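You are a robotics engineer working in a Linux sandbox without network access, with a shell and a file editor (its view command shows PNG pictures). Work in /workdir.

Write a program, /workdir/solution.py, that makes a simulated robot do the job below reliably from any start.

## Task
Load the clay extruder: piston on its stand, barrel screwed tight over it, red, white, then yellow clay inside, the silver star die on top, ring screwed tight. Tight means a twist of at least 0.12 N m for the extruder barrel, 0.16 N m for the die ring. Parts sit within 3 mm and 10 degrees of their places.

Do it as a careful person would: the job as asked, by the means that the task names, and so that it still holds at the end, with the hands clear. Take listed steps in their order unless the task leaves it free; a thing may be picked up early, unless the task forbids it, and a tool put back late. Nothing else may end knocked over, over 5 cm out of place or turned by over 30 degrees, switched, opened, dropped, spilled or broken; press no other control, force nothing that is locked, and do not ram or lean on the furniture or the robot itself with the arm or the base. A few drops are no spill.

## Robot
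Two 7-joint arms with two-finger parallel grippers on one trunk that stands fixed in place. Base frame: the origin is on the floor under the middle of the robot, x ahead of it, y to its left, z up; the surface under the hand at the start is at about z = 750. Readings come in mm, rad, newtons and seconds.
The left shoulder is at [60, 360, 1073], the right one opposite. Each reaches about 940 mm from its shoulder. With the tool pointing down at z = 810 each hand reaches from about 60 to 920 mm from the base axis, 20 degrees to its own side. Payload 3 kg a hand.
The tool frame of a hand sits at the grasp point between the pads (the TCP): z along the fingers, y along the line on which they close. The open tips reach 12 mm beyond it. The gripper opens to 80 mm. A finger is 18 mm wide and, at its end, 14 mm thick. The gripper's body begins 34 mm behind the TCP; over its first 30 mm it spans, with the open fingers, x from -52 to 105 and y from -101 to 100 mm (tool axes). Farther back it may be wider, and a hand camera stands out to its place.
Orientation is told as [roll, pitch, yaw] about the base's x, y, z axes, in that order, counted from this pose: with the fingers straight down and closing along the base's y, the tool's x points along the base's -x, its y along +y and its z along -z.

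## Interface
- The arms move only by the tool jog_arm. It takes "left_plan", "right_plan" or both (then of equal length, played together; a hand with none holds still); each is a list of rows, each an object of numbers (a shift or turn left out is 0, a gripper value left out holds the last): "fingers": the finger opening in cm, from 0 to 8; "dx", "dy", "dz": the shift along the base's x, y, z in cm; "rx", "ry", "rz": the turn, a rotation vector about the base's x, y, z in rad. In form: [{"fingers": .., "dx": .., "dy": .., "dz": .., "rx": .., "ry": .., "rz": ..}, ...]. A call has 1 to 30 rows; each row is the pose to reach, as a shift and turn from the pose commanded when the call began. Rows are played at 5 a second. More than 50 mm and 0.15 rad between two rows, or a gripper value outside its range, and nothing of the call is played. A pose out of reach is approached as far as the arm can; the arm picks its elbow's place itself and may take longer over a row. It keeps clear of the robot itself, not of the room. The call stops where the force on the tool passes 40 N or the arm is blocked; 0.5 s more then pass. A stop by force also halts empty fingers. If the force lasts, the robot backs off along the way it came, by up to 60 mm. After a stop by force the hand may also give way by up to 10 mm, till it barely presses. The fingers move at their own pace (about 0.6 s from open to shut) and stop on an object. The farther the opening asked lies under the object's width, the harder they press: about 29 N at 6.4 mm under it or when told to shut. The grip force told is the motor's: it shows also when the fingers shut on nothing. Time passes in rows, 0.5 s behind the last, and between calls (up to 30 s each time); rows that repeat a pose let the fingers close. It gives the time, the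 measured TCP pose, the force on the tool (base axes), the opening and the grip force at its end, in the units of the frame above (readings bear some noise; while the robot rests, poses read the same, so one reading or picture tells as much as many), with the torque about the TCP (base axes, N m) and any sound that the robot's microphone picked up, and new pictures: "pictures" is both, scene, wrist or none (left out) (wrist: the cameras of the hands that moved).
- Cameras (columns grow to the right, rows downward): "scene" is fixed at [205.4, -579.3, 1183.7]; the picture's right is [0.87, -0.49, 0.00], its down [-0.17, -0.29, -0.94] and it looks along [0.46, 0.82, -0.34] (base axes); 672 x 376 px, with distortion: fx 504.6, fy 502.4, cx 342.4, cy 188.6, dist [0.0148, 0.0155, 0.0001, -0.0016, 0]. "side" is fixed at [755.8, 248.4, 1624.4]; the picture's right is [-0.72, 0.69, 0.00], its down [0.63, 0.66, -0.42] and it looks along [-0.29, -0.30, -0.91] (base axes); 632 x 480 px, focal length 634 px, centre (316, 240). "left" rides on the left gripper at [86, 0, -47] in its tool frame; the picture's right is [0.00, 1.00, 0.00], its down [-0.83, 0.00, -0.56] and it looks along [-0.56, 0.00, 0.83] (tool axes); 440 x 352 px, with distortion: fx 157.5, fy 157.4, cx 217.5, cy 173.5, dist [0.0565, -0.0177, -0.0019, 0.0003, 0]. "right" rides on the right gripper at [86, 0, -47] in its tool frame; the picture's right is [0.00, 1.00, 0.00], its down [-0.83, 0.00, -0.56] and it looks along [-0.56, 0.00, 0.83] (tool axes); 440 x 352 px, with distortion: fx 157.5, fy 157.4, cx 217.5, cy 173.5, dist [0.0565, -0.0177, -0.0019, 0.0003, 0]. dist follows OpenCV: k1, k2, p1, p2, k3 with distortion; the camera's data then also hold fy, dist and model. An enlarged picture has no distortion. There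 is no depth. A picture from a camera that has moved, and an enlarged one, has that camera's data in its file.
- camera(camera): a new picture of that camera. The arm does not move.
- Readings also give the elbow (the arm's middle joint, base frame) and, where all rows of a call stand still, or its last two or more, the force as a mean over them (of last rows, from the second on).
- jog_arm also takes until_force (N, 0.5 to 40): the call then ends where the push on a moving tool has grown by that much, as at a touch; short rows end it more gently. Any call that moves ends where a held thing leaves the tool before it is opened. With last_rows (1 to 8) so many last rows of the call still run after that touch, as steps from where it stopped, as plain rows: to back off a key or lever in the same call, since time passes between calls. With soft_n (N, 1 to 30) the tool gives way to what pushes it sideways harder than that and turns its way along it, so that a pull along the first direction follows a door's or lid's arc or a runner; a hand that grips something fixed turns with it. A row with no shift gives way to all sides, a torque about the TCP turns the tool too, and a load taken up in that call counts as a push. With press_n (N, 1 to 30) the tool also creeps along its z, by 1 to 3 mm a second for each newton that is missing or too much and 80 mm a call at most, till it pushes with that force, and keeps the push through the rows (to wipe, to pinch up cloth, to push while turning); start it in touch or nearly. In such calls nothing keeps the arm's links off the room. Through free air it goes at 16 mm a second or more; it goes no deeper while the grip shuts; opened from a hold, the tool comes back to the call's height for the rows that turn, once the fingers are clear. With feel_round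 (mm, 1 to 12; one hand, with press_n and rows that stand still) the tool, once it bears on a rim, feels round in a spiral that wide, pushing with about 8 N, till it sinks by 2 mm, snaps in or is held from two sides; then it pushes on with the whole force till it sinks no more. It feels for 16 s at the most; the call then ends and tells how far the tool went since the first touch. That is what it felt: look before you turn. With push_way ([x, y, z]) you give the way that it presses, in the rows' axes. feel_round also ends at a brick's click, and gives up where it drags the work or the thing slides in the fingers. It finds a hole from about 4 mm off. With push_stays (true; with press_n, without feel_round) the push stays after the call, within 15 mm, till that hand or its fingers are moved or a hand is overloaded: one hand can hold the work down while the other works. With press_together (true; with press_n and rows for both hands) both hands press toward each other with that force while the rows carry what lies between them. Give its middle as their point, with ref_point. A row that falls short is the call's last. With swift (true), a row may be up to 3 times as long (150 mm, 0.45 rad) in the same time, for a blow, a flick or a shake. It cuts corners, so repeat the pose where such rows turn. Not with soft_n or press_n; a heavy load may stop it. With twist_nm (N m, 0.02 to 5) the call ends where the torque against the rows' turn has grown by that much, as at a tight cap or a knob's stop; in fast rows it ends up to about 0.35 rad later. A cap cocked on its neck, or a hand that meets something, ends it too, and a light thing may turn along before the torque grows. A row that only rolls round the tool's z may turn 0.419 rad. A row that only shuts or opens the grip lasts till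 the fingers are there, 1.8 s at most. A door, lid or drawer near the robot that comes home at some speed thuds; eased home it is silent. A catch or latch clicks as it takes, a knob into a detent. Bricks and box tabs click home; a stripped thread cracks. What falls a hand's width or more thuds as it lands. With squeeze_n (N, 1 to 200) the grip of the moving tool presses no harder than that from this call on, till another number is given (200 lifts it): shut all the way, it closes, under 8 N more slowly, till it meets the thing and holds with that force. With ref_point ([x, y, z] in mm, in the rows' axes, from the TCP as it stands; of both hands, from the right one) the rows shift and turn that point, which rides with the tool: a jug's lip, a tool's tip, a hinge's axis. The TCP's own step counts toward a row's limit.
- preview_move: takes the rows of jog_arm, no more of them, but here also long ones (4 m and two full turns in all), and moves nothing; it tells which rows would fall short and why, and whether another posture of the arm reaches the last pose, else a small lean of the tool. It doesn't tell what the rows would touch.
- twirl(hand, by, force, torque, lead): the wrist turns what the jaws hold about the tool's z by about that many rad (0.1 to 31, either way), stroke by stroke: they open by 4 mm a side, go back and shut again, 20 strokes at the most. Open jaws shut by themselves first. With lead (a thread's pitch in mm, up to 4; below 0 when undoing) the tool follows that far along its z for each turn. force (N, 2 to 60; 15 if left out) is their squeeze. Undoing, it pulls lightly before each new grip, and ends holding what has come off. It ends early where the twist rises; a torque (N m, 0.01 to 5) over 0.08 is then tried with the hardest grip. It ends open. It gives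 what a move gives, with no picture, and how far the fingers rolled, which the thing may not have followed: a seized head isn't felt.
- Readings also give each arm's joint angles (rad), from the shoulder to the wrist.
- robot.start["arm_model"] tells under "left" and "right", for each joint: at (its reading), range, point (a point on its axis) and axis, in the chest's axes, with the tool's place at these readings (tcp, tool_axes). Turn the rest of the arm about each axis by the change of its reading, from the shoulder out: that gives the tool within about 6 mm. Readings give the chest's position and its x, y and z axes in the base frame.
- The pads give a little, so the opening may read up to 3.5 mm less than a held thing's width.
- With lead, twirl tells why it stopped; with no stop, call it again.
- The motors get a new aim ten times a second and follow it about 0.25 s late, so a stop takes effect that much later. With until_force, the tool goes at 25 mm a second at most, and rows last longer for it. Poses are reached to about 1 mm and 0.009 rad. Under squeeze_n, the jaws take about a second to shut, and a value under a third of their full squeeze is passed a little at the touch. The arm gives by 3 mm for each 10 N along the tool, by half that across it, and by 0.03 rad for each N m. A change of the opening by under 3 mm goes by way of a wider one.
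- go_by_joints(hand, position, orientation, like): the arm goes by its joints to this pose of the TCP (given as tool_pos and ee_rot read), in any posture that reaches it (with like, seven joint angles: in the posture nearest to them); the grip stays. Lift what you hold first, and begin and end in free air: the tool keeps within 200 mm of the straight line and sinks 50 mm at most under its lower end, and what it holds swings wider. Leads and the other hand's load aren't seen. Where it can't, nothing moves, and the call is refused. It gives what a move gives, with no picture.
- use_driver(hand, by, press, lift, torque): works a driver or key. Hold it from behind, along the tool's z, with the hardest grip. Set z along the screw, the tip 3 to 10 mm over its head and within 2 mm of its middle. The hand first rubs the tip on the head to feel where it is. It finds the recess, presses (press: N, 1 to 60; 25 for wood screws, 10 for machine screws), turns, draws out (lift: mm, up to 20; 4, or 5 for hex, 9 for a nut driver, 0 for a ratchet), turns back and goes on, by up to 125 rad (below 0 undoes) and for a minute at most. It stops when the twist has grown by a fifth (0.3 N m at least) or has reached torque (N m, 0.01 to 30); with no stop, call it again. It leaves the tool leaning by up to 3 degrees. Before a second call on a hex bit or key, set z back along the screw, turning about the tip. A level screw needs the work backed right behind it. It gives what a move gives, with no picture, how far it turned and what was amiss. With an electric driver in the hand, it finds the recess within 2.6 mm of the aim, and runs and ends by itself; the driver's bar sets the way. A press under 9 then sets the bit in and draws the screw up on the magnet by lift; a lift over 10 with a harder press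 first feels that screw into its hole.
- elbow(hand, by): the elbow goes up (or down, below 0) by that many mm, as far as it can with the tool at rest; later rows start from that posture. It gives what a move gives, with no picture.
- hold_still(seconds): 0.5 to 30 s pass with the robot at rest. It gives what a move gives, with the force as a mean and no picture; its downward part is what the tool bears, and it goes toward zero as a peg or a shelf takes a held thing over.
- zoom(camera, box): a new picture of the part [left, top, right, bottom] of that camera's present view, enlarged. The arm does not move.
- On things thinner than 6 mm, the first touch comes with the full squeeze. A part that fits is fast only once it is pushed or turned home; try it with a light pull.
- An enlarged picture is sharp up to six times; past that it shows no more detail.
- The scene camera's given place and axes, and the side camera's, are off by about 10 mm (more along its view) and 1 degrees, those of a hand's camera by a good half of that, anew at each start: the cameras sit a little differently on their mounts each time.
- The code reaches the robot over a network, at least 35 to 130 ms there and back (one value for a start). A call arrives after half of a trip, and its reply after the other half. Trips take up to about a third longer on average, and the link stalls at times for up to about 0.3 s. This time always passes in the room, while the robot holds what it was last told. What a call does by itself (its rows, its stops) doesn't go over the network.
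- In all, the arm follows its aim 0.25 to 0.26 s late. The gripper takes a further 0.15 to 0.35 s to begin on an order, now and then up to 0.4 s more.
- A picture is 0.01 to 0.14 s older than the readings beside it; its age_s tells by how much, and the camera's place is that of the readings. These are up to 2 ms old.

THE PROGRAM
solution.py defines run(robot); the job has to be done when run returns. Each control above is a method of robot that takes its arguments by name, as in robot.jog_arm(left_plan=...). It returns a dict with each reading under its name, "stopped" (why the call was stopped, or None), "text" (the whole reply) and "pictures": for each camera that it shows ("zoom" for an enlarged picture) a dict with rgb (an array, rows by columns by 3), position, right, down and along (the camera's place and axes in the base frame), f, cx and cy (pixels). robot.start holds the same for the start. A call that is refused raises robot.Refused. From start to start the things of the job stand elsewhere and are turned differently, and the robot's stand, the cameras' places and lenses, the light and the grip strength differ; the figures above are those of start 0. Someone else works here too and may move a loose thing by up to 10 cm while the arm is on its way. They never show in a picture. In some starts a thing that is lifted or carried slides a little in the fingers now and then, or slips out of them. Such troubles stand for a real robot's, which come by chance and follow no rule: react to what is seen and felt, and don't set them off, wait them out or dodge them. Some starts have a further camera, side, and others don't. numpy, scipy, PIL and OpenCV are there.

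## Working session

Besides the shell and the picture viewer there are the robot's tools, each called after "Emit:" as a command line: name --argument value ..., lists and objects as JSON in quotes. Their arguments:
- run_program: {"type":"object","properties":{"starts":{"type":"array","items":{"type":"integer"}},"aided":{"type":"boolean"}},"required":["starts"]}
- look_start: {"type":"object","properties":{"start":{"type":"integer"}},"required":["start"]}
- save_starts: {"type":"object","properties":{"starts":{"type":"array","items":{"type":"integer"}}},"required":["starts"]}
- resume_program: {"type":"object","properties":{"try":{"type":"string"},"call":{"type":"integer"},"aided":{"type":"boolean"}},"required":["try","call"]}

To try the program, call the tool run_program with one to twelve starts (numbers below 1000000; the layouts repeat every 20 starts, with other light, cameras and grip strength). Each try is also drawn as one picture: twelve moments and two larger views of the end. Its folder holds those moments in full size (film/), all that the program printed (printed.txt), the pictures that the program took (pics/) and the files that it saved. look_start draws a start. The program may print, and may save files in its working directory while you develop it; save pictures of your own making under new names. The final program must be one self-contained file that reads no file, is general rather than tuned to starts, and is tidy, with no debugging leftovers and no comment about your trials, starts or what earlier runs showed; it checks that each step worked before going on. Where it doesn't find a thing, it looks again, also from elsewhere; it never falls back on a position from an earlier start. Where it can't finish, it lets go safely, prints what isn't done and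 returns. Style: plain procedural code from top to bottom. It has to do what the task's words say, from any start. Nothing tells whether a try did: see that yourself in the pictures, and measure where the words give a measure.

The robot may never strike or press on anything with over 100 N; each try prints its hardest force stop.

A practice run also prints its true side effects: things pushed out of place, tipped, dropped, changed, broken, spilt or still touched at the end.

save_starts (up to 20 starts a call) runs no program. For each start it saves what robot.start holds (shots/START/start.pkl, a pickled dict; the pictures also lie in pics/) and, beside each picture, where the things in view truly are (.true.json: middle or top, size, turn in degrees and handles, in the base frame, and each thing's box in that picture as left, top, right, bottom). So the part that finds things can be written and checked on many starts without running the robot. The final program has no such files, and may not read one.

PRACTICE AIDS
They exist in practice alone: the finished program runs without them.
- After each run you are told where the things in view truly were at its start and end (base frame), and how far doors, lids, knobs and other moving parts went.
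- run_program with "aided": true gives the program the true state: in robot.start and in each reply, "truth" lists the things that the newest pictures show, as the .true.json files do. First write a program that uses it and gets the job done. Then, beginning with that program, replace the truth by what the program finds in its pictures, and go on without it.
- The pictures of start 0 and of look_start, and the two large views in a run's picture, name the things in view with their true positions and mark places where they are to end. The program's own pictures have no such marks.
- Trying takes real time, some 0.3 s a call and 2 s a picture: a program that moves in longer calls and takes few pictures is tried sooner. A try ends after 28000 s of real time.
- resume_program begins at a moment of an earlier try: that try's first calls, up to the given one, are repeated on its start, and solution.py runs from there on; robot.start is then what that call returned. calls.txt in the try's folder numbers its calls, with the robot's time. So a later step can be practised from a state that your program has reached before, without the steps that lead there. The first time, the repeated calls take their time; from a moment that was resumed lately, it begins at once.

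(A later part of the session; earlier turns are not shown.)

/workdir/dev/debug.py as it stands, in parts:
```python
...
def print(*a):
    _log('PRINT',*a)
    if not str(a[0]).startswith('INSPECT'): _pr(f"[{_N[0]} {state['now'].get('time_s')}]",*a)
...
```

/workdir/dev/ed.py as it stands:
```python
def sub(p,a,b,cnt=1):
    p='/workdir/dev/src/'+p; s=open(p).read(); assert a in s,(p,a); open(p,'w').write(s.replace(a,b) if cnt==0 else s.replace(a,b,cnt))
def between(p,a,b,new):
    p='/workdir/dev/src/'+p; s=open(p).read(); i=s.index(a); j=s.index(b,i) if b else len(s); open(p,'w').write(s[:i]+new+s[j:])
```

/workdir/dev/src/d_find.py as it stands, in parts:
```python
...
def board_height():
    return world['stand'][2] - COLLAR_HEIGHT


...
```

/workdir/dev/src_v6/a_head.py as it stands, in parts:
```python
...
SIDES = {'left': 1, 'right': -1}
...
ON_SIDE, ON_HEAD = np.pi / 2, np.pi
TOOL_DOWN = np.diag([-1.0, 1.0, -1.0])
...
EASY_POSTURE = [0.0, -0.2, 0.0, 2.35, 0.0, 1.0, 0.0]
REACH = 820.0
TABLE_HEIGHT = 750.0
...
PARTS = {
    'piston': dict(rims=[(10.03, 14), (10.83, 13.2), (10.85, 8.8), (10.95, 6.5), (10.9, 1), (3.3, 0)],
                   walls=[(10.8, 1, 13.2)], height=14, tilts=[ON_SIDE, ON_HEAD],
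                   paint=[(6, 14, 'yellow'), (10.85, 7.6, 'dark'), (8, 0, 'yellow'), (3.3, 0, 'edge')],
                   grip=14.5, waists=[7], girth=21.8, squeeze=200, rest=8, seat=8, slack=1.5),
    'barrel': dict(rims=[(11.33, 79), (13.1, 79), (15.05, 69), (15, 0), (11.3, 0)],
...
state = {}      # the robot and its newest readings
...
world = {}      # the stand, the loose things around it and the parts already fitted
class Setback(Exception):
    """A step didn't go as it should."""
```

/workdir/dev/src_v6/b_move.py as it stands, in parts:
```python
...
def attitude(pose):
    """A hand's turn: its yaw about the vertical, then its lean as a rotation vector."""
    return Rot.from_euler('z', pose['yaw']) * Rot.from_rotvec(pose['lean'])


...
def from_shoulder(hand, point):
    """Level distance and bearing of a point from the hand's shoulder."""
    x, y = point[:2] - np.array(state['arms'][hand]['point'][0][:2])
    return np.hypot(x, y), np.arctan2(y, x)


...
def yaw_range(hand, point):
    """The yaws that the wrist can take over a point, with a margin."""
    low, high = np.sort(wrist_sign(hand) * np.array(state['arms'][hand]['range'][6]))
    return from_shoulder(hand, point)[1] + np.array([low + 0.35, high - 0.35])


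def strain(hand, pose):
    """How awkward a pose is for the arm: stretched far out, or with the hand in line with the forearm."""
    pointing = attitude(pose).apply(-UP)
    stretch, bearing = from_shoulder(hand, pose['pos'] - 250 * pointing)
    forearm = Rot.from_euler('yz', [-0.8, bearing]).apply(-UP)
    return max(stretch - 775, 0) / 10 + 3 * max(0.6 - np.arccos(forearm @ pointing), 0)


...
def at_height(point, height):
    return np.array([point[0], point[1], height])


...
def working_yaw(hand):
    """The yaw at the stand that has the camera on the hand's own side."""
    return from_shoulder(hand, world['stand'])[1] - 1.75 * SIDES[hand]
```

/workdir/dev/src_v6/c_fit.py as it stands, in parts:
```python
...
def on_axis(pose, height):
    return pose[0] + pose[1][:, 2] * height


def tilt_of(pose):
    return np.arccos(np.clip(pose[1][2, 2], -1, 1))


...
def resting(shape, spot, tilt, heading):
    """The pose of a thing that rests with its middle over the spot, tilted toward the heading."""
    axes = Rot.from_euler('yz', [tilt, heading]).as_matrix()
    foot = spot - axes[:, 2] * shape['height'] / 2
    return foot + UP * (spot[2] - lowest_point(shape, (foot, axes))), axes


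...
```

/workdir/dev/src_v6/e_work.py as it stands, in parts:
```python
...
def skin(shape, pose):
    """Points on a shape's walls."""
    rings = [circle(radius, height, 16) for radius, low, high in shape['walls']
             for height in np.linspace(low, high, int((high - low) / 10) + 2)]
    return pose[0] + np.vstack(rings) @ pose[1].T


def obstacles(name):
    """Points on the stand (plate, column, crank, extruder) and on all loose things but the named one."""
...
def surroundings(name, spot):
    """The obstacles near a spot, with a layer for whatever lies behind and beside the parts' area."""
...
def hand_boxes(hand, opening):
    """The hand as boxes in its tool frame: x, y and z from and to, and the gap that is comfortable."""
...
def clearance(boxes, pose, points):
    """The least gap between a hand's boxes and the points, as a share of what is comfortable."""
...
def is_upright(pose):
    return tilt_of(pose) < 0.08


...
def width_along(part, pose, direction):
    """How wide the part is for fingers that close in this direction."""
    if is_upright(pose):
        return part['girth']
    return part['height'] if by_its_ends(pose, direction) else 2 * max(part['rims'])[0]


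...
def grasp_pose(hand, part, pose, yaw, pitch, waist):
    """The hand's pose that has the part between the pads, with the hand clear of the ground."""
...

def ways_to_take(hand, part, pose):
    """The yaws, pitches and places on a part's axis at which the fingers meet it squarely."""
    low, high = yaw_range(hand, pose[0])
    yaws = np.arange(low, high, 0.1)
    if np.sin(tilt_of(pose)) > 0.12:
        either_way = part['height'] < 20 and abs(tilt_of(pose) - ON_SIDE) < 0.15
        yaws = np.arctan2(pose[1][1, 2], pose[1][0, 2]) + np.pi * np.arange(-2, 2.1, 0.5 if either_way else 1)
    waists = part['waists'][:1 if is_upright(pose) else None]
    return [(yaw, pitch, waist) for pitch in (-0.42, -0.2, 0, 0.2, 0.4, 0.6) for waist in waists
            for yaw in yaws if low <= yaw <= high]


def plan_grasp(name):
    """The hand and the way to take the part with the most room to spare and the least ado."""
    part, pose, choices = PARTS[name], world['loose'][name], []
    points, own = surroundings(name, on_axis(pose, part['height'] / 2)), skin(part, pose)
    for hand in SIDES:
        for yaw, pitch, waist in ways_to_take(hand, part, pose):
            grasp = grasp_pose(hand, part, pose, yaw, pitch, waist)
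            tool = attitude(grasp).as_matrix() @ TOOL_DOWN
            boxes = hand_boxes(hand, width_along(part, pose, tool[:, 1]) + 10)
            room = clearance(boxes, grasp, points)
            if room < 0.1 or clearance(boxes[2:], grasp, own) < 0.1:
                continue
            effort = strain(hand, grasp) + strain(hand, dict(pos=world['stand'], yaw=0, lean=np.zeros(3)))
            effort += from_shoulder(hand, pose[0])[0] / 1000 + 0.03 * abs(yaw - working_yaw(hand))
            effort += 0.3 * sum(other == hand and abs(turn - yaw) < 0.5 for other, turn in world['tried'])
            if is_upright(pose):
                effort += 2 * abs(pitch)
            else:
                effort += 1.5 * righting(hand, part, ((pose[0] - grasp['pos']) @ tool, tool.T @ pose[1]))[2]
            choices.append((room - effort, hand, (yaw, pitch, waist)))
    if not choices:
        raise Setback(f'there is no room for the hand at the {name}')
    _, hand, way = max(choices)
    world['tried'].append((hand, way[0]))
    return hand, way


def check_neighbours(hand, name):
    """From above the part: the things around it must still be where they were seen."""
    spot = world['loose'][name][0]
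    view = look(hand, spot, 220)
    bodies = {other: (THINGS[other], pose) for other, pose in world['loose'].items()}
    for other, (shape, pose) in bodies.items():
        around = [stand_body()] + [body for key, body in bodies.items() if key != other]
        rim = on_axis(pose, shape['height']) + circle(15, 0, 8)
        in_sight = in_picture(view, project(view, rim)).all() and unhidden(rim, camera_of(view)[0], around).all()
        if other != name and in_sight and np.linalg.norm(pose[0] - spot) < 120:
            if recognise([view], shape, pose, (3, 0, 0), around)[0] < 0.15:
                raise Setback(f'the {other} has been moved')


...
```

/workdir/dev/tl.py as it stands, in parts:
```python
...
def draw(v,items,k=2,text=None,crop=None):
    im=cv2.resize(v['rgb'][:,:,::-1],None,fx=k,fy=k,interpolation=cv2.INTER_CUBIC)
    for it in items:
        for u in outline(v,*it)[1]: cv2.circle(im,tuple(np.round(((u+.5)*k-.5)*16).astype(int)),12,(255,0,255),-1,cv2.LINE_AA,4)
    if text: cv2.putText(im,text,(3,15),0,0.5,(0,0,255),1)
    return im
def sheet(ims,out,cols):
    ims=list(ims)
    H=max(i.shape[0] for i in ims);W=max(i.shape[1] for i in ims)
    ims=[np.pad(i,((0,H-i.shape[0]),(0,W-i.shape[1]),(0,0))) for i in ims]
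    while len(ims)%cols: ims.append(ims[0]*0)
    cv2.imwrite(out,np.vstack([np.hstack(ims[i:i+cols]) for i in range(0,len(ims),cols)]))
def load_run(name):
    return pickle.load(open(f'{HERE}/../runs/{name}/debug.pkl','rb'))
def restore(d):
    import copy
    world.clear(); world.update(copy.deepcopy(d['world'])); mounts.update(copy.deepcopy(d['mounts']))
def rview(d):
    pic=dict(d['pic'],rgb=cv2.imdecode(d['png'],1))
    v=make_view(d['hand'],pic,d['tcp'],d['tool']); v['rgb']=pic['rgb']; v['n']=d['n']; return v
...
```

Emit:
run_program --starts '[116,200,201,202,203,204,205,206]' --aided true

```text
start 116: the program ran to its end; ended at 660 s after 374 calls; force stops 0; side effects: none; picture: runs/033_start116/film.png
truly, at the start (base frame, mm): piston middle [716.0, 109.0, 766.0], turned 155.0 degrees; clay slug middle [657.0, -108.0, 767.0], turned -166.0 degrees; clay slug middle [734.0, -82.0, 767.0], turned 145.0 degrees; clay slug middle [630.0, 77.0, 767.0], turned 77.0 degrees; star die middle [700.0, -148.0, 770.0], turned -90.0 degrees; extruder barrel middle [732.0, 168.0, 798.0], turned -31.0 degrees; die ring middle [612.0, 202.0, 766.0], turned -126.0 degrees; square die middle [635.0, -148.0, 770.0], turned -90.0 degrees; scale power key middle [781.0, -324.0, 772.0], slid to -0.0 (shut 0.0, open 2.0); extruder stand middle [705.0, 20.0, 809.0], turned -90.0 degrees; clay work board middle [670.0, 20.0, 754.0], turned -90.0 degrees; notebook middle [615.0, 385.0, 756.0], turned 7.0 degrees; scale tare key middle [778.0, -418.0, 772.0], slid to -0.0 (shut 0.0, open 2.0); digital scale middle [848.0, -373.0, 762.0], turned -92.0 degrees
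truly, at the end (base frame, mm): piston middle [700.0, 20.0, 859.0], turned 94.0 degrees; clay slug middle [657.0, -108.0, 767.0], turned -166.0 degrees; clay slug middle [734.0, -82.0, 767.0], turned 145.0 degrees; clay slug middle [630.0, 77.0, 767.0], turned 77.0 degrees; star die middle [700.0, -148.0, 770.0], turned -90.0 degrees; extruder barrel middle [778.0, 85.0, 770.0], turned 107.0 degrees; die ring middle [612.0, 202.0, 766.0], turned -126.0 degrees; notebook middle [615.0, 385.0, 756.0], turned 7.0 degrees; scale tare key middle [778.0, -418.0, 772.0], slid to -0.0 (shut 0.0, open 2.0); scale power key middle [781.0, -324.0, 772.0], slid to -0.0 (shut 0.0, open 2.0); square die middle [635.0, -148.0, 770.0], turned -90.0 degrees; unbaked clay toadstool middle [850.0, 400.0, 782.0], turned -70.0 degrees; digital scale middle [848.0, -373.0, 762.0], turned -92.0 degrees; baking tile middle [850.0, 400.0, 753.0], turned -87.0 degrees; catalyst bottle cap middle [900.0, -545.0, 854.0], turned -105.0 degrees
truly, parts that move: scale power key slides from 0 (shut) to 2 (open) mm: -0 at the start, -0 to -0 on the way, -0 at the end; scale tare key slides from 0 (shut) to 2 (open) mm: -0 at the start, -0 to -0 on the way, -0 at the end; top pedestal drawer slides from 0 (shut) to 455 (open) mm: 0 at the start, 0 to 0 on the way, 0 at the end
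[61 94.7] Setback with the barrel: stopped in row 9 (left hand): the held thing left the tool; the commanded pose is now the measured one
[82 125.2] Setback with the barrel: there is no room for the hand at the barrel
[103 162.8] Setback with the barrel: there is no room for the hand at the barrel
[123 199.2] Setback with the barrel: there is no room for the hand at the barrel
[143 236.6] Setback with the barrel: there is no room for the hand at the barrel
[170 286.3] Setback with the barrel: there is no room for the hand at the barrel
[190 322.5] Setback with the barrel: there is no room for the hand at the barrel
[210 356.8] Setback with the barrel: there is no room for the hand at the barrel
[231 394.5] Setback with the barrel: there is no room for the hand at the barrel
[251 429.8] Setback with the barrel: there is no room for the hand at the barrel
[271 466.1] Setback with the barrel: there is no room for the hand at the barrel
[292 504.4] Setback with the barrel: there is no room for the hand at the barrel
[312 541.1] Setback with the barrel: there is no room for the hand at the barrel
[332 576.5] Setback with the barrel: there is no room for the hand at the barrel
[353 614.4] Setback with the barrel: there is no room for the hand at the barrel
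[373 649.3] Setback with the barrel: there is no room for the hand at the barrel
[373 649.3] Not done: barrel, red clay, white clay, yellow clay, star die, ring (the barrel could not be fitted).

start 200: the program ran to its end; ended at 438 s after 248 calls; force stops 0; side effects: none; picture: runs/033_start200/film.png
truly, at the start (base frame, mm): piston middle [739.0, 104.0, 766.0], turned 81.0 degrees; clay slug middle [601.0, 109.0, 767.0], turned -100.0 degrees; clay slug middle [594.0, -111.0, 767.0], turned -56.0 degrees; clay slug middle [664.0, 182.0, 767.0], turned -147.0 degrees; star die middle [698.0, -138.0, 770.0], turned -134.0 degrees; extruder barrel middle [597.0, 32.0, 798.0], turned -24.0 degrees; die ring middle [599.0, 188.0, 766.0], turned -43.0 degrees; square die middle [635.0, -148.0, 770.0], turned -90.0 degrees; notebook middle [615.0, 385.0, 756.0], turned 7.0 degrees; extruder stand middle [705.0, 20.0, 809.0], turned -90.0 degrees; clay work board middle [670.0, 20.0, 754.0], turned -90.0 degrees; scale power key middle [781.0, -324.0, 772.0], slid to -0.0 (shut 0.0, open 2.0); microfibre cloth middle [865.0, 218.0, 761.0], its own corners [[789.0, 301.0, 753.0], [785.0, 291.0, 759.0], [773.0, 286.0, 762.0], [795.0, 302.0, 770.0]], 27% lying open; unbaked clay toadstool middle [850.0, 400.0, 782.0], turned -70.0 degrees; scale tare key middle [778.0, -418.0, 772.0], slid to -0.0 (shut 0.0, open 2.0); baking tile middle [850.0, 400.0, 753.0], turned -87.0 degrees
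truly, at the end (base frame, mm): piston middle [699.0, 19.0, 859.0], turned 81.0 degrees; clay slug middle [699.0, 19.0, 874.0], turned -118.0 degrees; clay slug middle [699.0, 20.0, 890.0], turned -57.0 degrees; clay slug middle [699.0, 19.0, 906.0], turned -144.0 degrees; star die middle [699.0, 19.0, 928.0], turned -67.0 degrees; extruder barrel middle [700.0, 19.0, 884.0], turned -20.0 degrees; die ring middle [700.0, 19.0, 922.0], turned -59.0 degrees; notebook middle [615.0, 385.0, 756.0], turned 7.0 degrees; scale tare key middle [778.0, -418.0, 772.0], slid to -0.0 (shut 0.0, open 2.0); scale power key middle [781.0, -324.0, 772.0], slid to -0.0 (shut 0.0, open 2.0); square die middle [635.0, -149.0, 770.0], turned -90.0 degrees; unbaked clay toadstool middle [850.0, 400.0, 782.0], turned -70.0 degrees; digital scale middle [848.0, -373.0, 762.0], turned -92.0 degrees; baking tile middle [850.0, 400.0, 753.0], turned -87.0 degrees
truly, parts that move: scale power key slides from 0 (shut) to 2 (open) mm: -0 at the start, -0 to -0 on the way, -0 at the end; scale tare key slides from 0 (shut) to 2 (open) mm: -0 at the start, -0 to -0 on the way, -0 at the end; top pedestal drawer slides from 0 (shut) to 455 (open) mm: 0 at the start, 0 to 0 on the way, 0 at the end
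[166 271.2] Setback with the star die: stopped in row 7 (right hand): the held thing left the tool; the commanded pose is now the measured one
[247 433.3] The extruder is loaded.

start 201: the program ran to its end; ended at 374 s after 211 calls; force stops 0; side effects: none; picture: runs/033_start201/film.png
truly, at the start (base frame, mm): piston middle [605.0, -49.0, 766.0], turned -86.0 degrees; clay slug middle [658.0, -124.0, 767.0], turned -112.0 degrees; clay slug middle [592.0, -124.0, 767.0], turned -20.0 degrees; clay slug middle [606.0, 15.0, 767.0], turned -6.0 degrees; star die middle [678.0, -174.0, 770.0], turned -72.0 degrees; extruder barrel middle [666.0, 84.0, 798.0], turned 104.0 degrees; die ring middle [744.0, 96.0, 766.0], turned -4.0 degrees; square die middle [635.0, -198.0, 770.0], turned -90.0 degrees; notebook middle [615.0, 335.0, 756.0], turned 7.0 degrees; scale power key middle [781.0, -374.0, 772.0], slid to -0.0 (shut 0.0, open 2.0); extruder stand middle [705.0, -30.0, 809.0], turned -90.0 degrees; clay work board middle [670.0, -30.0, 754.0], turned -90.0 degrees; scale tare key middle [778.0, -468.0, 772.0], slid to -0.0 (shut 0.0, open 2.0); microfibre cloth middle [865.0, 168.0, 761.0], its own corners [[789.0, 251.0, 753.0], [785.0, 241.0, 759.0], [773.0, 236.0, 762.0], [795.0, 252.0, 770.0]], 27% lying open
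truly, at the end (base frame, mm): piston middle [701.0, -31.0, 859.0], turned -118.0 degrees; clay slug middle [701.0, -31.0, 874.0], turned -97.0 degrees; clay slug middle [700.0, -31.0, 890.0], turned -12.0 degrees; clay slug middle [701.0, -31.0, 906.0], turned -4.0 degrees; star die middle [701.0, -31.0, 928.0], turned -72.0 degrees; extruder barrel middle [701.0, -31.0, 884.0], turned 99.0 degrees; die ring middle [701.0, -31.0, 922.0], turned -22.0 degrees; notebook middle [615.0, 335.0, 756.0], turned 7.0 degrees; square die middle [635.0, -198.0, 770.0], turned -90.0 degrees; scale power key middle [781.0, -374.0, 772.0], slid to -0.0 (shut 0.0, open 2.0); scale tare key middle [778.0, -468.0, 772.0], slid to -0.0 (shut 0.0, open 2.0); unbaked clay toadstool middle [850.0, 350.0, 782.0], turned -70.0 degrees; digital scale middle [848.0, -423.0, 762.0], turned -92.0 degrees; baking tile middle [850.0, 350.0, 753.0], turned -87.0 degrees
truly, parts that move: scale power key slides from 0 (shut) to 2 (open) mm: -0 at the start, -0 to -0 on the way, -0 at the end; scale tare key slides from 0 (shut) to 2 (open) mm: -0 at the start, -0 to -0 on the way, -0 at the end; top pedestal drawer slides from 0 (shut) to 455 (open) mm: 0 at the start, 0 to 0 on the way, 0 at the end
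[210 369.1] The extruder is loaded.

start 202: the program ran to its end; ended at 354 s after 205 calls; force stops 0; side effects: none; picture: runs/033_start202/film.png
truly, at the start (base frame, mm): piston middle [593.0, 148.0, 766.0], turned 100.0 degrees; clay slug middle [676.0, 139.0, 767.0], turned -142.0 degrees; clay slug middle [610.0, 23.0, 767.0], turned -144.0 degrees; clay slug middle [720.0, -151.0, 767.0], turned -83.0 degrees; star die middle [621.0, -83.0, 770.0], turned -16.0 degrees; extruder barrel middle [723.0, 131.0, 798.0], turned -112.0 degrees; die ring middle [609.0, 87.0, 766.0], turned 12.0 degrees; notebook middle [615.0, 385.0, 756.0], turned 7.0 degrees; square die middle [635.0, -148.0, 770.0], turned -90.0 degrees; clay work board middle [670.0, 20.0, 754.0], turned -90.0 degrees; extruder stand middle [705.0, 20.0, 809.0], turned -90.0 degrees; scale power key middle [781.0, -324.0, 772.0], slid to -0.0 (shut 0.0, open 2.0); microfibre cloth middle [865.0, 218.0, 761.0], its own corners [[789.0, 301.0, 753.0], [785.0, 291.0, 759.0], [773.0, 286.0, 762.0], [795.0, 302.0, 770.0]], 27% lying open
truly, at the end (base frame, mm): piston middle [701.0, 19.0, 859.0], turned 101.0 degrees; clay slug middle [701.0, 19.0, 874.0], turned -141.0 degrees; clay slug middle [701.0, 20.0, 890.0], turned -152.0 degrees; clay slug middle [701.0, 20.0, 906.0], turned -82.0 degrees; star die middle [701.0, 19.0, 928.0], turned -4.0 degrees; extruder barrel middle [701.0, 19.0, 884.0], turned -113.0 degrees; die ring middle [701.0, 19.0, 922.0], turned -42.0 degrees; notebook middle [615.0, 385.0, 756.0], turned 7.0 degrees; scale tare key middle [778.0, -418.0, 772.0], slid to -0.0 (shut 0.0, open 2.0); scale power key middle [781.0, -324.0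, 772.0], slid to -0.0 (shut 0.0, open 2.0); square die middle [635.0, -148.0, 770.0], turned -90.0 degrees; unbaked clay toadstool middle [850.0, 400.0, 782.0], turned -70.0 degrees; digital scale middle [848.0, -373.0, 762.0], turned -92.0 degrees; baking tile middle [850.0, 400.0, 753.0], turned -87.0 degrees
truly, parts that move: scale power key slides from 0 (shut) to 2 (open) mm: -0 at the start, -0 to -0 on the way, -0 at the end; scale tare key slides from 0 (shut) to 2 (open) mm: -0 at the start, -0 to -0 on the way, -0 at the end; top pedestal drawer slides from 0 (shut) to 455 (open) mm: 0 at the start, 0 to 0 on the way, 0 at the end
[204 349.2] The extruder is loaded.

start 203: the program ran to its end; ended at 374 s after 210 calls; force stops 0; side effects: none; picture: runs/033_start203/film.png
truly, at the start (base frame, mm): piston middle [606.0, 47.0, 766.0], turned 68.0 degrees; clay slug middle [694.0, -71.0, 767.0], turned -12.0 degrees; clay slug middle [617.0, -11.0, 767.0], turned -164.0 degrees; clay slug middle [622.0, -70.0, 767.0], turned 131.0 degrees; star die middle [727.0, -128.0, 770.0], turned -158.0 degrees; extruder barrel middle [734.0, 170.0, 798.0], turned 36.0 degrees; die ring middle [668.0, 118.0, 766.0], turned 73.0 degrees; square die middle [635.0, -148.0, 770.0], turned -90.0 degrees; extruder stand middle [705.0, 20.0, 809.0], turned -90.0 degrees; scale power key middle [781.0, -324.0, 772.0], slid to -0.0 (shut 0.0, open 2.0); notebook middle [615.0, 385.0, 756.0], turned 7.0 degrees; clay work board middle [670.0, 20.0, 754.0], turned -90.0 degrees; scale tare key middle [778.0, -417.0, 772.0], slid to -0.0 (shut 0.0, open 2.0); digital scale middle [849.0, -373.0, 762.0], turned -92.0 degrees
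truly, at the end (base frame, mm): piston middle [700.0, 19.0, 859.0], turned 99.0 degrees; clay slug middle [700.0, 19.0, 874.0], turned 3.0 degrees; clay slug middle [699.0, 18.0, 890.0], turned -171.0 degrees; clay slug middle [700.0, 19.0, 906.0], turned 157.0 degrees; star die middle [700.0, 19.0, 928.0], turned -160.0 degrees; extruder barrel middle [700.0, 19.0, 884.0], turned 37.0 degrees; die ring middle [700.0, 19.0, 922.0], turned 49.0 degrees; notebook middle [615.0, 385.0, 756.0], turned 7.0 degrees; scale tare key middle [778.0, -417.0, 772.0], slid to -0.0 (shut 0.0, open 2.0); scale power key middle [781.0, -324.0, 772.0], slid to -0.0 (shut 0.0, open 2.0); square die middle [635.0, -149.0, 770.0], turned -90.0 degrees; unbaked clay toadstool middle [850.0, 400.0, 782.0], turned -70.0 degrees; digital scale middle [849.0, -373.0, 762.0], turned -92.0 degrees; baking tile middle [850.0, 400.0, 753.0], turned -87.0 degrees; catalyst bottle cap middle [900.0, -545.0, 854.0], turned -105.0 degrees
truly, parts that move: scale power key slides from 0 (shut) to 2 (open) mm: -0 at the start, -0 to -0 on the way, -0 at the end; scale tare key slides from 0 (shut) to 2 (open) mm: -0 at the start, -0 to -0 on the way, -0 at the end; top pedestal drawer slides from 0 (shut) to 455 (open) mm: 0 at the start, 0 to 0 on the way, 0 at the end
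[209 368.9] The extruder is loaded.

start 204: the program ran to its end; ended at 382 s after 212 calls; force stops 0; side effects: none; picture: runs/033_start204/film.png
truly, at the start (base frame, mm): piston middle [595.0, -129.0, 766.0], turned -85.0 degrees; clay slug middle [632.0, -3.0, 767.0], turned 18.0 degrees; clay slug middle [603.0, -45.0, 767.0], turned 32.0 degrees; clay slug middle [621.0, 39.0, 767.0], turned -145.0 degrees; star die middle [729.0, -156.0, 770.0], turned -122.0 degrees; extruder barrel middle [604.0, 103.0, 798.0], turned -85.0 degrees; die ring middle [670.0, 188.0, 766.0], turned -90.0 degrees; square die middle [635.0, -148.0, 770.0], turned -90.0 degrees; scale power key middle [781.0, -324.0, 772.0], slid to -0.0 (shut 0.0, open 2.0); notebook middle [615.0, 385.0, 756.0], turned 7.0 degrees; extruder stand middle [705.0, 20.0, 809.0], turned -90.0 degrees; clay work board middle [670.0, 20.0, 754.0], turned -90.0 degrees; scale tare key middle [778.0, -418.0, 772.0], slid to -0.0 (shut 0.0, open 2.0)
truly, at the end (base frame, mm): piston middle [700.0, 19.0, 859.0], turned -86.0 degrees; clay slug middle [700.0, 19.0, 874.0], turned -13.0 degrees; clay slug middle [700.0, 20.0, 890.0], turned 71.0 degrees; clay slug middle [701.0, 19.0, 906.0], turned 131.0 degrees; star die middle [699.0, 19.0, 928.0], turned -122.0 degrees; extruder barrel middle [700.0, 19.0, 884.0], turned -108.0 degrees; die ring middle [700.0, 19.0, 922.0], turned -102.0 degrees; notebook middle [615.0, 385.0, 756.0], turned 7.0 degrees; scale power key middle [781.0, -324.0, 772.0], slid to -0.0 (shut 0.0, open 2.0); square die middle [635.0, -148.0, 770.0], turned -90.0 degrees; unbaked clay toadstool middle [850.0, 400.0, 782.0], turned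 -70.0 degrees; digital scale middle [848.0, -373.0, 762.0], turned -92.0 degrees; baking tile middle [850.0, 400.0, 753.0], turned -87.0 degrees; catalyst bottle cap middle [900.0, -545.0, 854.0], turned -105.0 degrees
truly, parts that move: scale power key slides from 0 (shut) to 2 (open) mm: -0 at the start, -0 to -0 on the way, -0 at the end; scale tare key slides from 0 (shut) to 2 (open) mm: -0 at the start, -0 to -0 on the way, -0 at the end; top pedestal drawer slides from 0 (shut) to 455 (open) mm: 0 at the start, 0 to 0 on the way, 0 at the end
[211 377.2] The extruder is loaded.

start 205: the program ran to its end; ended at 374 s after 210 calls; force stops 0; side effects: none; picture: runs/033_start205/film.png
truly, at the start (base frame, mm): piston middle [733.0, 173.0, 766.0], turned 6.0 degrees; clay slug middle [738.0, -150.0, 767.0], turned -81.0 degrees; clay slug middle [612.0, 34.0, 767.0], turned 57.0 degrees; clay slug middle [613.0, -7.0, 767.0], turned 9.0 degrees; star die middle [700.0, -148.0, 770.0], turned -90.0 degrees; extruder barrel middle [670.0, 132.0, 798.0], turned 77.0 degrees; die ring middle [607.0, 151.0, 766.0], turned 77.0 degrees; square die middle [635.0, -148.0, 770.0], turned -90.0 degrees; notebook middle [615.0, 385.0, 756.0], turned 7.0 degrees; scale power key middle [781.0, -324.0, 772.0], slid to -0.0 (shut 0.0, open 2.0); extruder stand middle [705.0, 20.0, 809.0], turned -90.0 degrees; clay work board middle [670.0, 20.0, 754.0], turned -90.0 degrees; scale tare key middle [778.0, -417.0, 772.0], slid to -0.0 (shut 0.0, open 2.0); unbaked clay toadstool middle [850.0, 400.0, 782.0], turned -70.0 degrees; microfibre cloth middle [865.0, 218.0, 761.0], its own corners [[789.0, 301.0, 753.0], [785.0, 291.0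, 759.0], [773.0, 286.0, 762.0], [795.0, 302.0, 770.0]], 27% lying open; baking tile middle [850.0, 400.0, 753.0], turned -87.0 degrees
truly, at the end (base frame, mm): piston middle [701.0, 20.0, 859.0], turned -16.0 degrees; clay slug middle [700.0, 19.0, 874.0], turned -92.0 degrees; clay slug middle [701.0, 20.0, 890.0], turned 47.0 degrees; clay slug middle [701.0, 20.0, 906.0], turned 7.0 degrees; star die middle [700.0, 19.0, 928.0], turned -92.0 degrees; extruder barrel middle [700.0, 20.0, 884.0], turned 78.0 degrees; die ring middle [700.0, 20.0, 922.0], turned 62.0 degrees; notebook middle [615.0, 385.0, 756.0], turned 7.0 degrees; scale tare key middle [778.0, -417.0, 772.0], slid to -0.0 (shut 0.0, open 2.0); scale power key middle [781.0, -324.0, 772.0], slid to -0.0 (shut 0.0, open 2.0); square die middle [636.0, -148.0, 770.0], turned -90.0 degrees; unbaked clay toadstool middle [850.0, 400.0, 782.0], turned -70.0 degrees; digital scale middle [849.0, -373.0, 762.0], turned -92.0 degrees; baking tile middle [850.0, 400.0, 753.0], turned -87.0 degrees
truly, parts that move: scale power key slides from 0 (shut) to 2 (open) mm: -0 at the start, -0 to -0 on the way, -0 at the end; scale tare key slides from 0 (shut) to 2 (open) mm: -0 at the start, -0 to -0 on the way, -0 at the end; top pedestal drawer slides from 0 (shut) to 455 (open) mm: 0 at the start, 0 to 0 on the way, 0 at the end
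[209 369.4] The extruder is loaded.

start 206: the program ran to its end; ended at 369 s after 215 calls; force stops 0; side effects: none; picture: runs/033_start206/film.png
truly, at the start (base frame, mm): piston middle [683.0, -246.0, 766.0], turned -39.0 degrees; clay slug middle [606.0, -141.0, 767.0], turned -127.0 degrees; clay slug middle [682.0, -195.0, 767.0], turned 69.0 degrees; clay slug middle [600.0, 42.0, 767.0], turned 8.0 degrees; star die middle [618.0, -28.0, 770.0], turned 69.0 degrees; extruder barrel middle [675.0, 31.0, 798.0], turned 40.0 degrees; die ring middle [635.0, 93.0, 766.0], turned 143.0 degrees; notebook middle [615.0, 285.0, 756.0], turned 7.0 degrees; square die middle [635.0, -248.0, 770.0], turned -90.0 degrees; unbaked clay toadstool middle [850.0, 300.0, 782.0], turned -70.0 degrees; microfibre cloth middle [865.0, 118.0, 761.0], its own corners [[789.0, 201.0, 753.0], [785.0, 191.0, 759.0], [773.0, 186.0, 762.0], [795.0, 202.0, 770.0]], 27% lying open; scale power key middle [781.0, -424.0, 772.0], slid to -0.0 (shut 0.0, open 2.0); extruder stand middle [705.0, -80.0, 809.0], turned -90.0 degrees; baking tile middle [850.0, 300.0, 753.0], turned -87.0 degrees; scale tare key middle [778.0, -518.0, 772.0], slid to -0.0 (shut 0.0, open 2.0); clay work board middle [670.0, -80.0, 754.0], turned -90.0 degrees
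truly, at the end (base frame, mm): piston middle [699.0, -80.0, 859.0], turned -55.0 degrees; clay slug middle [699.0, -81.0, 874.0], turned -84.0 degrees; clay slug middle [699.0, -80.0, 890.0], turned 64.0 degrees; clay slug middle [699.0, -80.0, 906.0], turned 6.0 degrees; star die middle [698.0, -80.0, 928.0], turned 77.0 degrees; extruder barrel middle [698.0, -80.0, 884.0], turned 34.0 degrees; die ring middle [698.0, -80.0, 922.0], turned 126.0 degrees; notebook middle [615.0, 285.0, 756.0], turned 7.0 degrees; square die middle [635.0, -248.0, 770.0], turned -90.0 degrees; scale power key middle [781.0, -424.0, 772.0], slid to -0.0 (shut 0.0, open 2.0); scale tare key middle [778.0, -518.0, 772.0], slid to -0.0 (shut 0.0, open 2.0); unbaked clay toadstool middle [850.0, 300.0, 782.0], turned -70.0 degrees; digital scale middle [848.0, -473.0, 762.0], turned -92.0 degrees; baking tile middle [850.0, 300.0, 753.0], turned -87.0 degrees; extruder stand middle [703.0, -80.0, 809.0], turned -92.0 degrees
truly, parts that move: scale power key slides from 0 (shut) to 2 (open) mm: -0 at the start, -0 to -0 on the way, -0 at the end; scale tare key slides from 0 (shut) to 2 (open) mm: -0 at the start, -0 to -0 on the way, -0 at the end; top pedestal drawer slides from 0 (shut) to 455 (open) mm: 0 at the start, 0 to 0 on the way, 0 at the end
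[214 363.8] The extruder is loaded.
```

```bash
cd /workdir/dev; grep -n -E "STUDY|examine|mount" ../runs/033_start116/log.txt | head -12 | cut -c1-200; sed -n '/^5[6-9] /p;/^6[0-2] /p' ../runs/033_start116/log.txt | cut -c1-220; python3 - <<'E'
from tl import *
D=load_run('033_start116')
ds=[d for d in D['views'] if 60<d['n']<83]
print([(d['n'],d['where'][:18]) for d in ds])
ims=[]
for d in [d for d in ds if 'study' in d['where']][:3]+[d for d in ds if 'survey' in d['where']][:3]:
    restore(d); v=rview(d); ims.append(draw(v,[],1,str(d['n'])))
sheet(ims,'/workdir/view/v.png',3)
E
```

```text
8:     mount [ 86.01  -0.04 -46.64] [ 0.09  8.42 -5.79]
11:     mount [ 76.71   5.12 -46.66] [ 0.35  9.99 -5.45]
14:     mount [ 76.4    5.53 -43.87] [ 2.21  6.89 -6.23]
17:     mount [ 76.54   5.44 -43.45] [ 1.73  7.76 -5.61]
27:     mount [ 86.29   0.07 -51.34] [ -3.09 -10.87   7.82]
30:     mount [ 89.43   2.13 -51.45] [ -1.4  -10.48   8.  ]
33:     mount [ 89.49   3.57 -51.2 ] [ -3.68 -17.56   1.62]
36:     mount [ 89.17   2.03 -51.34] [-2.37 -7.59  2.55]
109:     examine [64, 66] at [751.43  66.57 869.52] axis [-0.73 -0.65 -0.21] q 0.07
121:     examine [78, 80, 82] at [745.72 107.22 774.5 ] axis [ 0.81 -0.57 -0.13] q 0.59
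123:     STUDY barrel [752. 104. 760.] -> (array([777.8,  84.9, 769.2]), array([ 0.81, -0.57, -0.13]))
130:     examine [84, 86] at [759.18  56.56 864.38] axis [-0.85 -0.52 -0.08] q 0.06
56 87.3 approach<pick L 4   pos [734.1, 168.2, 866.2] rot [-0.007, 0.0, -2.28] F [0.5, 0.1, 0.4] M [-0.01, -0.02, -0.01] w 40.4 0.1 j [0.2, 0.7, 0.1, 1.6, -0.1, 0.9, -2.0] 
58 90.7 pick L 12  {'until_force': 6} pos [731.5, 168.2, 818.0] rot [-0.007, -0.002, -2.28] F [0.0, 0.7, -0.2] M [0.0, 0.0, 0.0] w 40.4 0.1 j [0.2, 0.8, 0.1, 1.6, -0.1, 0.8, -2.0] 
59 92.0 pick L 2 0.0 {'squeeze_n': 200} pos [731.5, 168.2, 818.2] rot [-0.007, -0.002, -2.28] F [-0.04, -0.07, 0.21] M [-0.04, 0.02, 0.01] w 29.4 35.6 j [0.2, 0.8, 0.1, 1.6, -0.1, 0.8, -2.0] 
61 94.7 travel<insert L 9   pos [700.7, 19.4, 948.0] rot [-0.01, -0.002, -2.243] F [-0.2, 0.1, 0.9] M [-0.02, 0.03, 0.04] w 0.0 24.6 j [0.4, 0.7, 0.1, 1.4, -0.1, 1.1, -1.7] stopped in row 9 (left hand): the held thing le
62 96.0 let_go<empty_hands<take_stock L 2 4.0  pos [700.4, 19.7, 946.7] rot [-0.01, -0.003, -2.243] F [0.05, -0.01, -0.04] M [0.01, -0.01, 0.0] w 40.0 0.1 j [0.4, 0.7, 0.1, 1.4, -0.1, 1.1, -1.7] 
[(64, 'look<look_at_top<t'), (66, 'look<look_at_top<t'), (68, 'look<confirm_stand'), (70, 'look<survey<search'), (71, 'look<survey<search'), (74, 'look<survey<search'), (75, 'look<survey<search'), (78, 'look<study<study'), (80, 'look<study<study'), (82, 'look<study<study')]
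```

View /workdir/view/v.png

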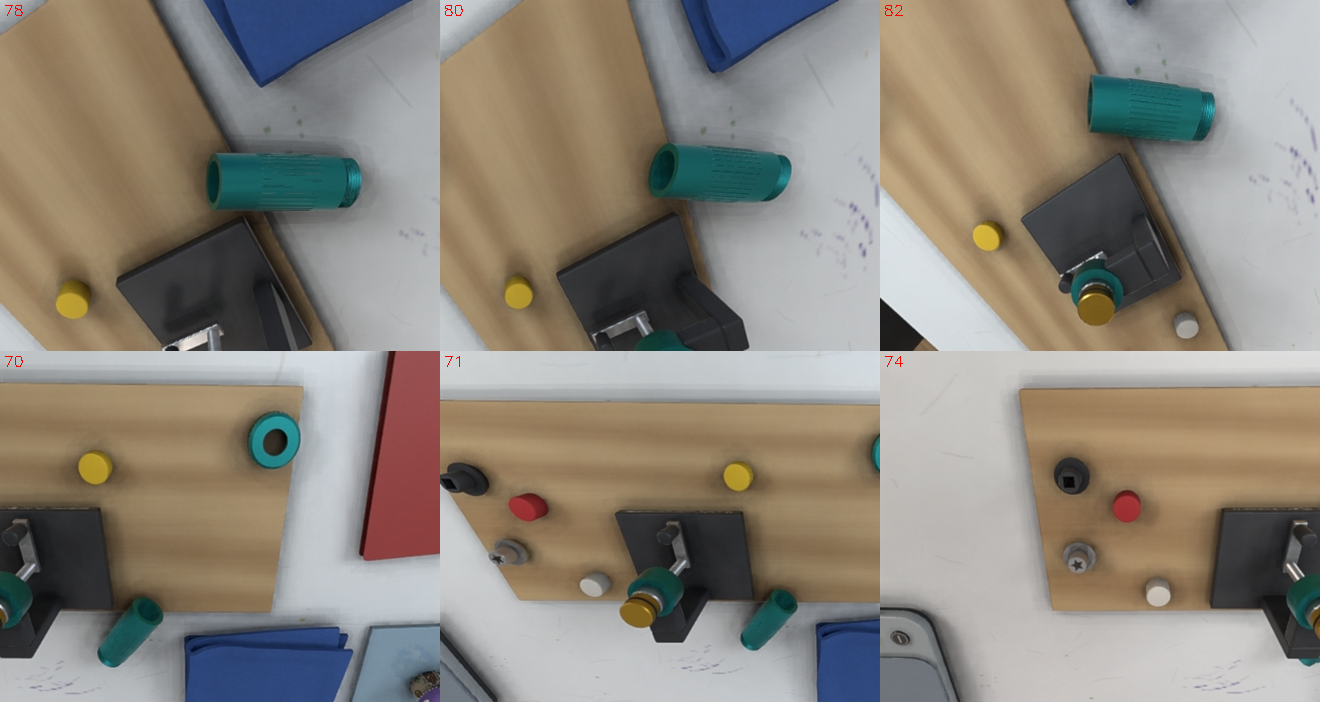

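```bash
cd /workdir/dev; python3 - <<'E'
from ed import *
between('e_work.py',"def ways_to_take(","def check_neighbours(",'''def ways_to_take(hand, part, pose):
    """The yaws, pitches and places on a part's axis at which the fingers can meet it, and by how much askew."""
    low, high = yaw_range(hand, pose[0])
    yaws, skews = np.arange(low, high, 0.1), [0]
    if np.sin(tilt_of(pose)) > 0.12:
        either_way = part['height'] < 20 and abs(tilt_of(pose) - ON_SIDE) < 0.15
        yaws = np.arctan2(pose[1][1, 2], pose[1][0, 2]) + np.pi * np.arange(-2, 2.1, 0.5 if either_way else 1)
        skews = [0, -0.25, 0.25, -0.5, 0.5, -0.75, 0.75]
    waists = part['waists'][:1 if is_upright(pose) else None]
    return [(yaw + skew, pitch, waist, skew) for pitch in PITCHES for waist in waists
            for yaw in yaws for skew in skews if low <= yaw + skew <= high]


def squared(pose, waist, skew):
    """A fallen part's pose once the fingers that meet it askew have turned it square to themselves."""
    turn, pivot = Rot.from_euler('z', skew).as_matrix(), on_axis(pose, waist)
    return pivot + turn @ (pose[0] - pivot), turn @ pose[1]


def span(part, width, skew):
    """The opening that a part of this width takes up when the fingers meet it askew."""
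    diagonal = np.hypot(2 * max(part['rims'])[0], part['height'])
    return min(width / np.cos(skew) + 22 * np.tan(abs(skew)), diagonal)


def plan_grasp(name):
    """The hand and the way to take the part with the most room to spare and the least ado."""
    part, found, choices = PARTS[name], world['loose'][name], []
    points, own = surroundings(name, on_axis(found, part['height'] / 2)), skin(part, found)
    for hand in SIDES:
        for yaw, pitch, waist, skew in ways_to_take(hand, part, found):
            pose = squared(found, waist, skew)
            grasp = grasp_pose(hand, part, pose, yaw, pitch, waist)
            tool = attitude(grasp).as_matrix() @ TOOL_DOWN
            boxes = hand_boxes(hand, span(part, width_along(part, pose, tool[:, 1]), skew) + 10)
            room = clearance(boxes, grasp, points)
            if room < 0.1 or clearance(boxes[2:], grasp, own) < 0.1:
                continue
            effort = strain(hand, grasp) + strain(hand, dict(pos=world['stand'], yaw=0, lean=np.zeros(3)))
            effort += from_shoulder(hand, pose[0])[0] / 1000 + 0.03 * abs(yaw - working_yaw(hand))
            effort += 0.3 * sum(other == hand and abs(turn - yaw) < 0.5 for other, turn in world['tried'])
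            if is_upright(pose):
                effort += 2 * abs(pitch)
            else:
                effort += 1.5 * righting(hand, part, ((pose[0] - grasp['pos']) @ tool, tool.T @ pose[1]))[2]
            if skew:
                effort += 3 + abs(skew) + 3 * runs_into(part, pose, found, points)
            choices.append((room - effort, hand, (yaw, pitch, waist), skew))
    if not choices:
        raise Setback(f'there is no room for the hand at the {name}')
    _, hand, way, skew = max(choices)
    world['tried'].append((hand, way[0]))
    return hand, way, skew


''')
sub('e_work.py',"def plan_grasp(name):",'''def runs_into(part, pose, before, points):
    """Whether the part has more of the points inside it in this pose than before."""
    def inside(foot, axes):
        x, y, z = ((points - foot) @ axes).T
        return np.sum((np.hypot(x, y) < max(part['rims'])[0] + 2) & (z > -2) & (z < part['height'] + 2))
    return inside(*pose) > inside(*before)


def plan_grasp(name):''')
sub('a_head.py',"REACH = 820.0","PITCHES = (-0.42, -0.2, 0, 0.2, 0.4, 0.6)\nREACH = 820.0")
E
cat > t28.py <<'E'
# share of fallen parts near the stand that have no grasp
from tl import *
import copy
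from multiprocessing import Pool
D=load_run('033_start200'); names=list(PARTS)
state.update(D['snap']['piston']['state'])
_r=righting
def righting(hand,part,hold): return 0,0,0      # only feasibility matters here
def case(i):
    rng=np.random.default_rng(i); name=names[i%7]; part=PARTS[name]
    world.clear(); world.update(copy.deepcopy(D['snap'][name]['world'])); world['tried']=[]
    for _ in range(200):
        r,a=130*np.sqrt(rng.random()),rng.random()*6.283; d=np.array([r*np.cos(a),r*np.sin(a),0])
        on=-40<d[0]<50 and abs(d[1])<55
        z=board_height()+(11 if on else 0)-(9 if d[0]>62 or d[0]<-122 else 0)
        tilt=rng.choice([0,*part['tilts'],part['tilts'][0]]); pose=resting(part,at_height(world['stand']+d,z),tilt,rng.random()*6.283)
        x,y,zz=((obstacles(name)-pose[0])@pose[1]).T
        if np.sum((np.hypot(x,y)<max(part['rims'])[0]-1)&(zz>1)&(zz<part['height']-1))==0: break
    world['loose'][name]=pose; out=[]
    global PITCHES
    for P in ((-0.42,-0.2,0,0.2,0.4,0.6),(-0.6,0.8,1.0)):
        PITCHES=P; world['tried']=[]
        try: h,w,s=plan_grasp(name); out.append('skew' if s else 'square'); break
        except Setback: out.append('none')
    return name,on,round(r),d[:2].round(0).tolist(),round(tilt,1),out
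if __name__=='__main__':
    with Pool(2) as p: R=p.map(case,range(280))
    import collections
    for on in (True,False): print('on plate' if on else 'off plate',collections.Counter('>'.join(r[5]) for r in R if r[1]==on))
    for r in R:
        if r[5][0]=='none': print(r)
E
time OMP_NUM_THREADS=1 OPENBLAS_NUM_THREADS=1 timeout 550 python3 t28.py
```

```text
on plate Counter({'none>none': 12, 'square': 12, 'skew': 3})
off plate Counter({'square': 221, 'skew': 23, 'none>none': 9})
('white clay', np.True_, 38, [3.0, 38.0], np.float64(0.0), ['none', 'none'])
('piston', np.False_, 76, [-73.0, 19.0], np.float64(1.6), ['none', 'none'])
('yellow clay', np.True_, 42, [-21.0, -36.0], np.float64(0.0), ['none', 'none'])
('yellow clay', np.False_, 74, [73.0, 13.0], np.float64(1.6), ['none', 'none'])
('ring', np.False_, 73, [70.0, 20.0], np.float64(1.6), ['none', 'none'])
('piston', np.True_, 46, [36.0, 27.0], np.float64(0.0), ['none', 'none'])
('piston', np.False_, 128, [-128.0, -10.0], np.float64(0.0), ['none', 'none'])
('red clay', np.True_, 37, [-3.0, 37.0], np.float64(1.6), ['none', 'none'])
('white clay', np.True_, 35, [-22.0, 28.0], np.float64(0.0), ['none', 'none'])
('ring', np.True_, 44, [-26.0, -36.0], np.float64(1.6), ['none', 'none'])
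('piston', np.False_, 68, [66.0, 16.0], np.float64(3.1), ['none', 'none'])
('white clay', np.True_, 42, [2.0, -42.0], np.float64(1.6), ['none', 'none'])
('star die', np.False_, 76, [-50.0, -56.0], np.float64(1.2), ['none', 'none'])
('ring', np.True_, 40, [-8.0, -40.0], np.float64(1.6), ['none', 'none'])
('yellow clay', np.True_, 40, [-35.0, 19.0], np.float64(0.0), ['none', 'none'])
('red clay', np.True_, 40, [-35.0, -19.0], np.float64(1.6), ['none', 'none'])
('yellow clay', np.True_, 38, [26.0, -28.0], np.float64(1.6), ['none', 'none'])
('ring', np.False_, 65, [64.0, 12.0], np.float64(1.6), ['none', 'none'])
('piston', np.False_, 98, [-96.0, -14.0], np.float64(0.0), ['none', 'none'])
('piston', np.False_, 59, [-57.0, 14.0], np.float64(1.6), ['none', 'none'])
('ring', np.True_, 29, [18.0, -23.0], np.float64(1.6), ['none', 'none'])
real	2m43.048s
user	5m10.826s
sys	0m1.039s
```

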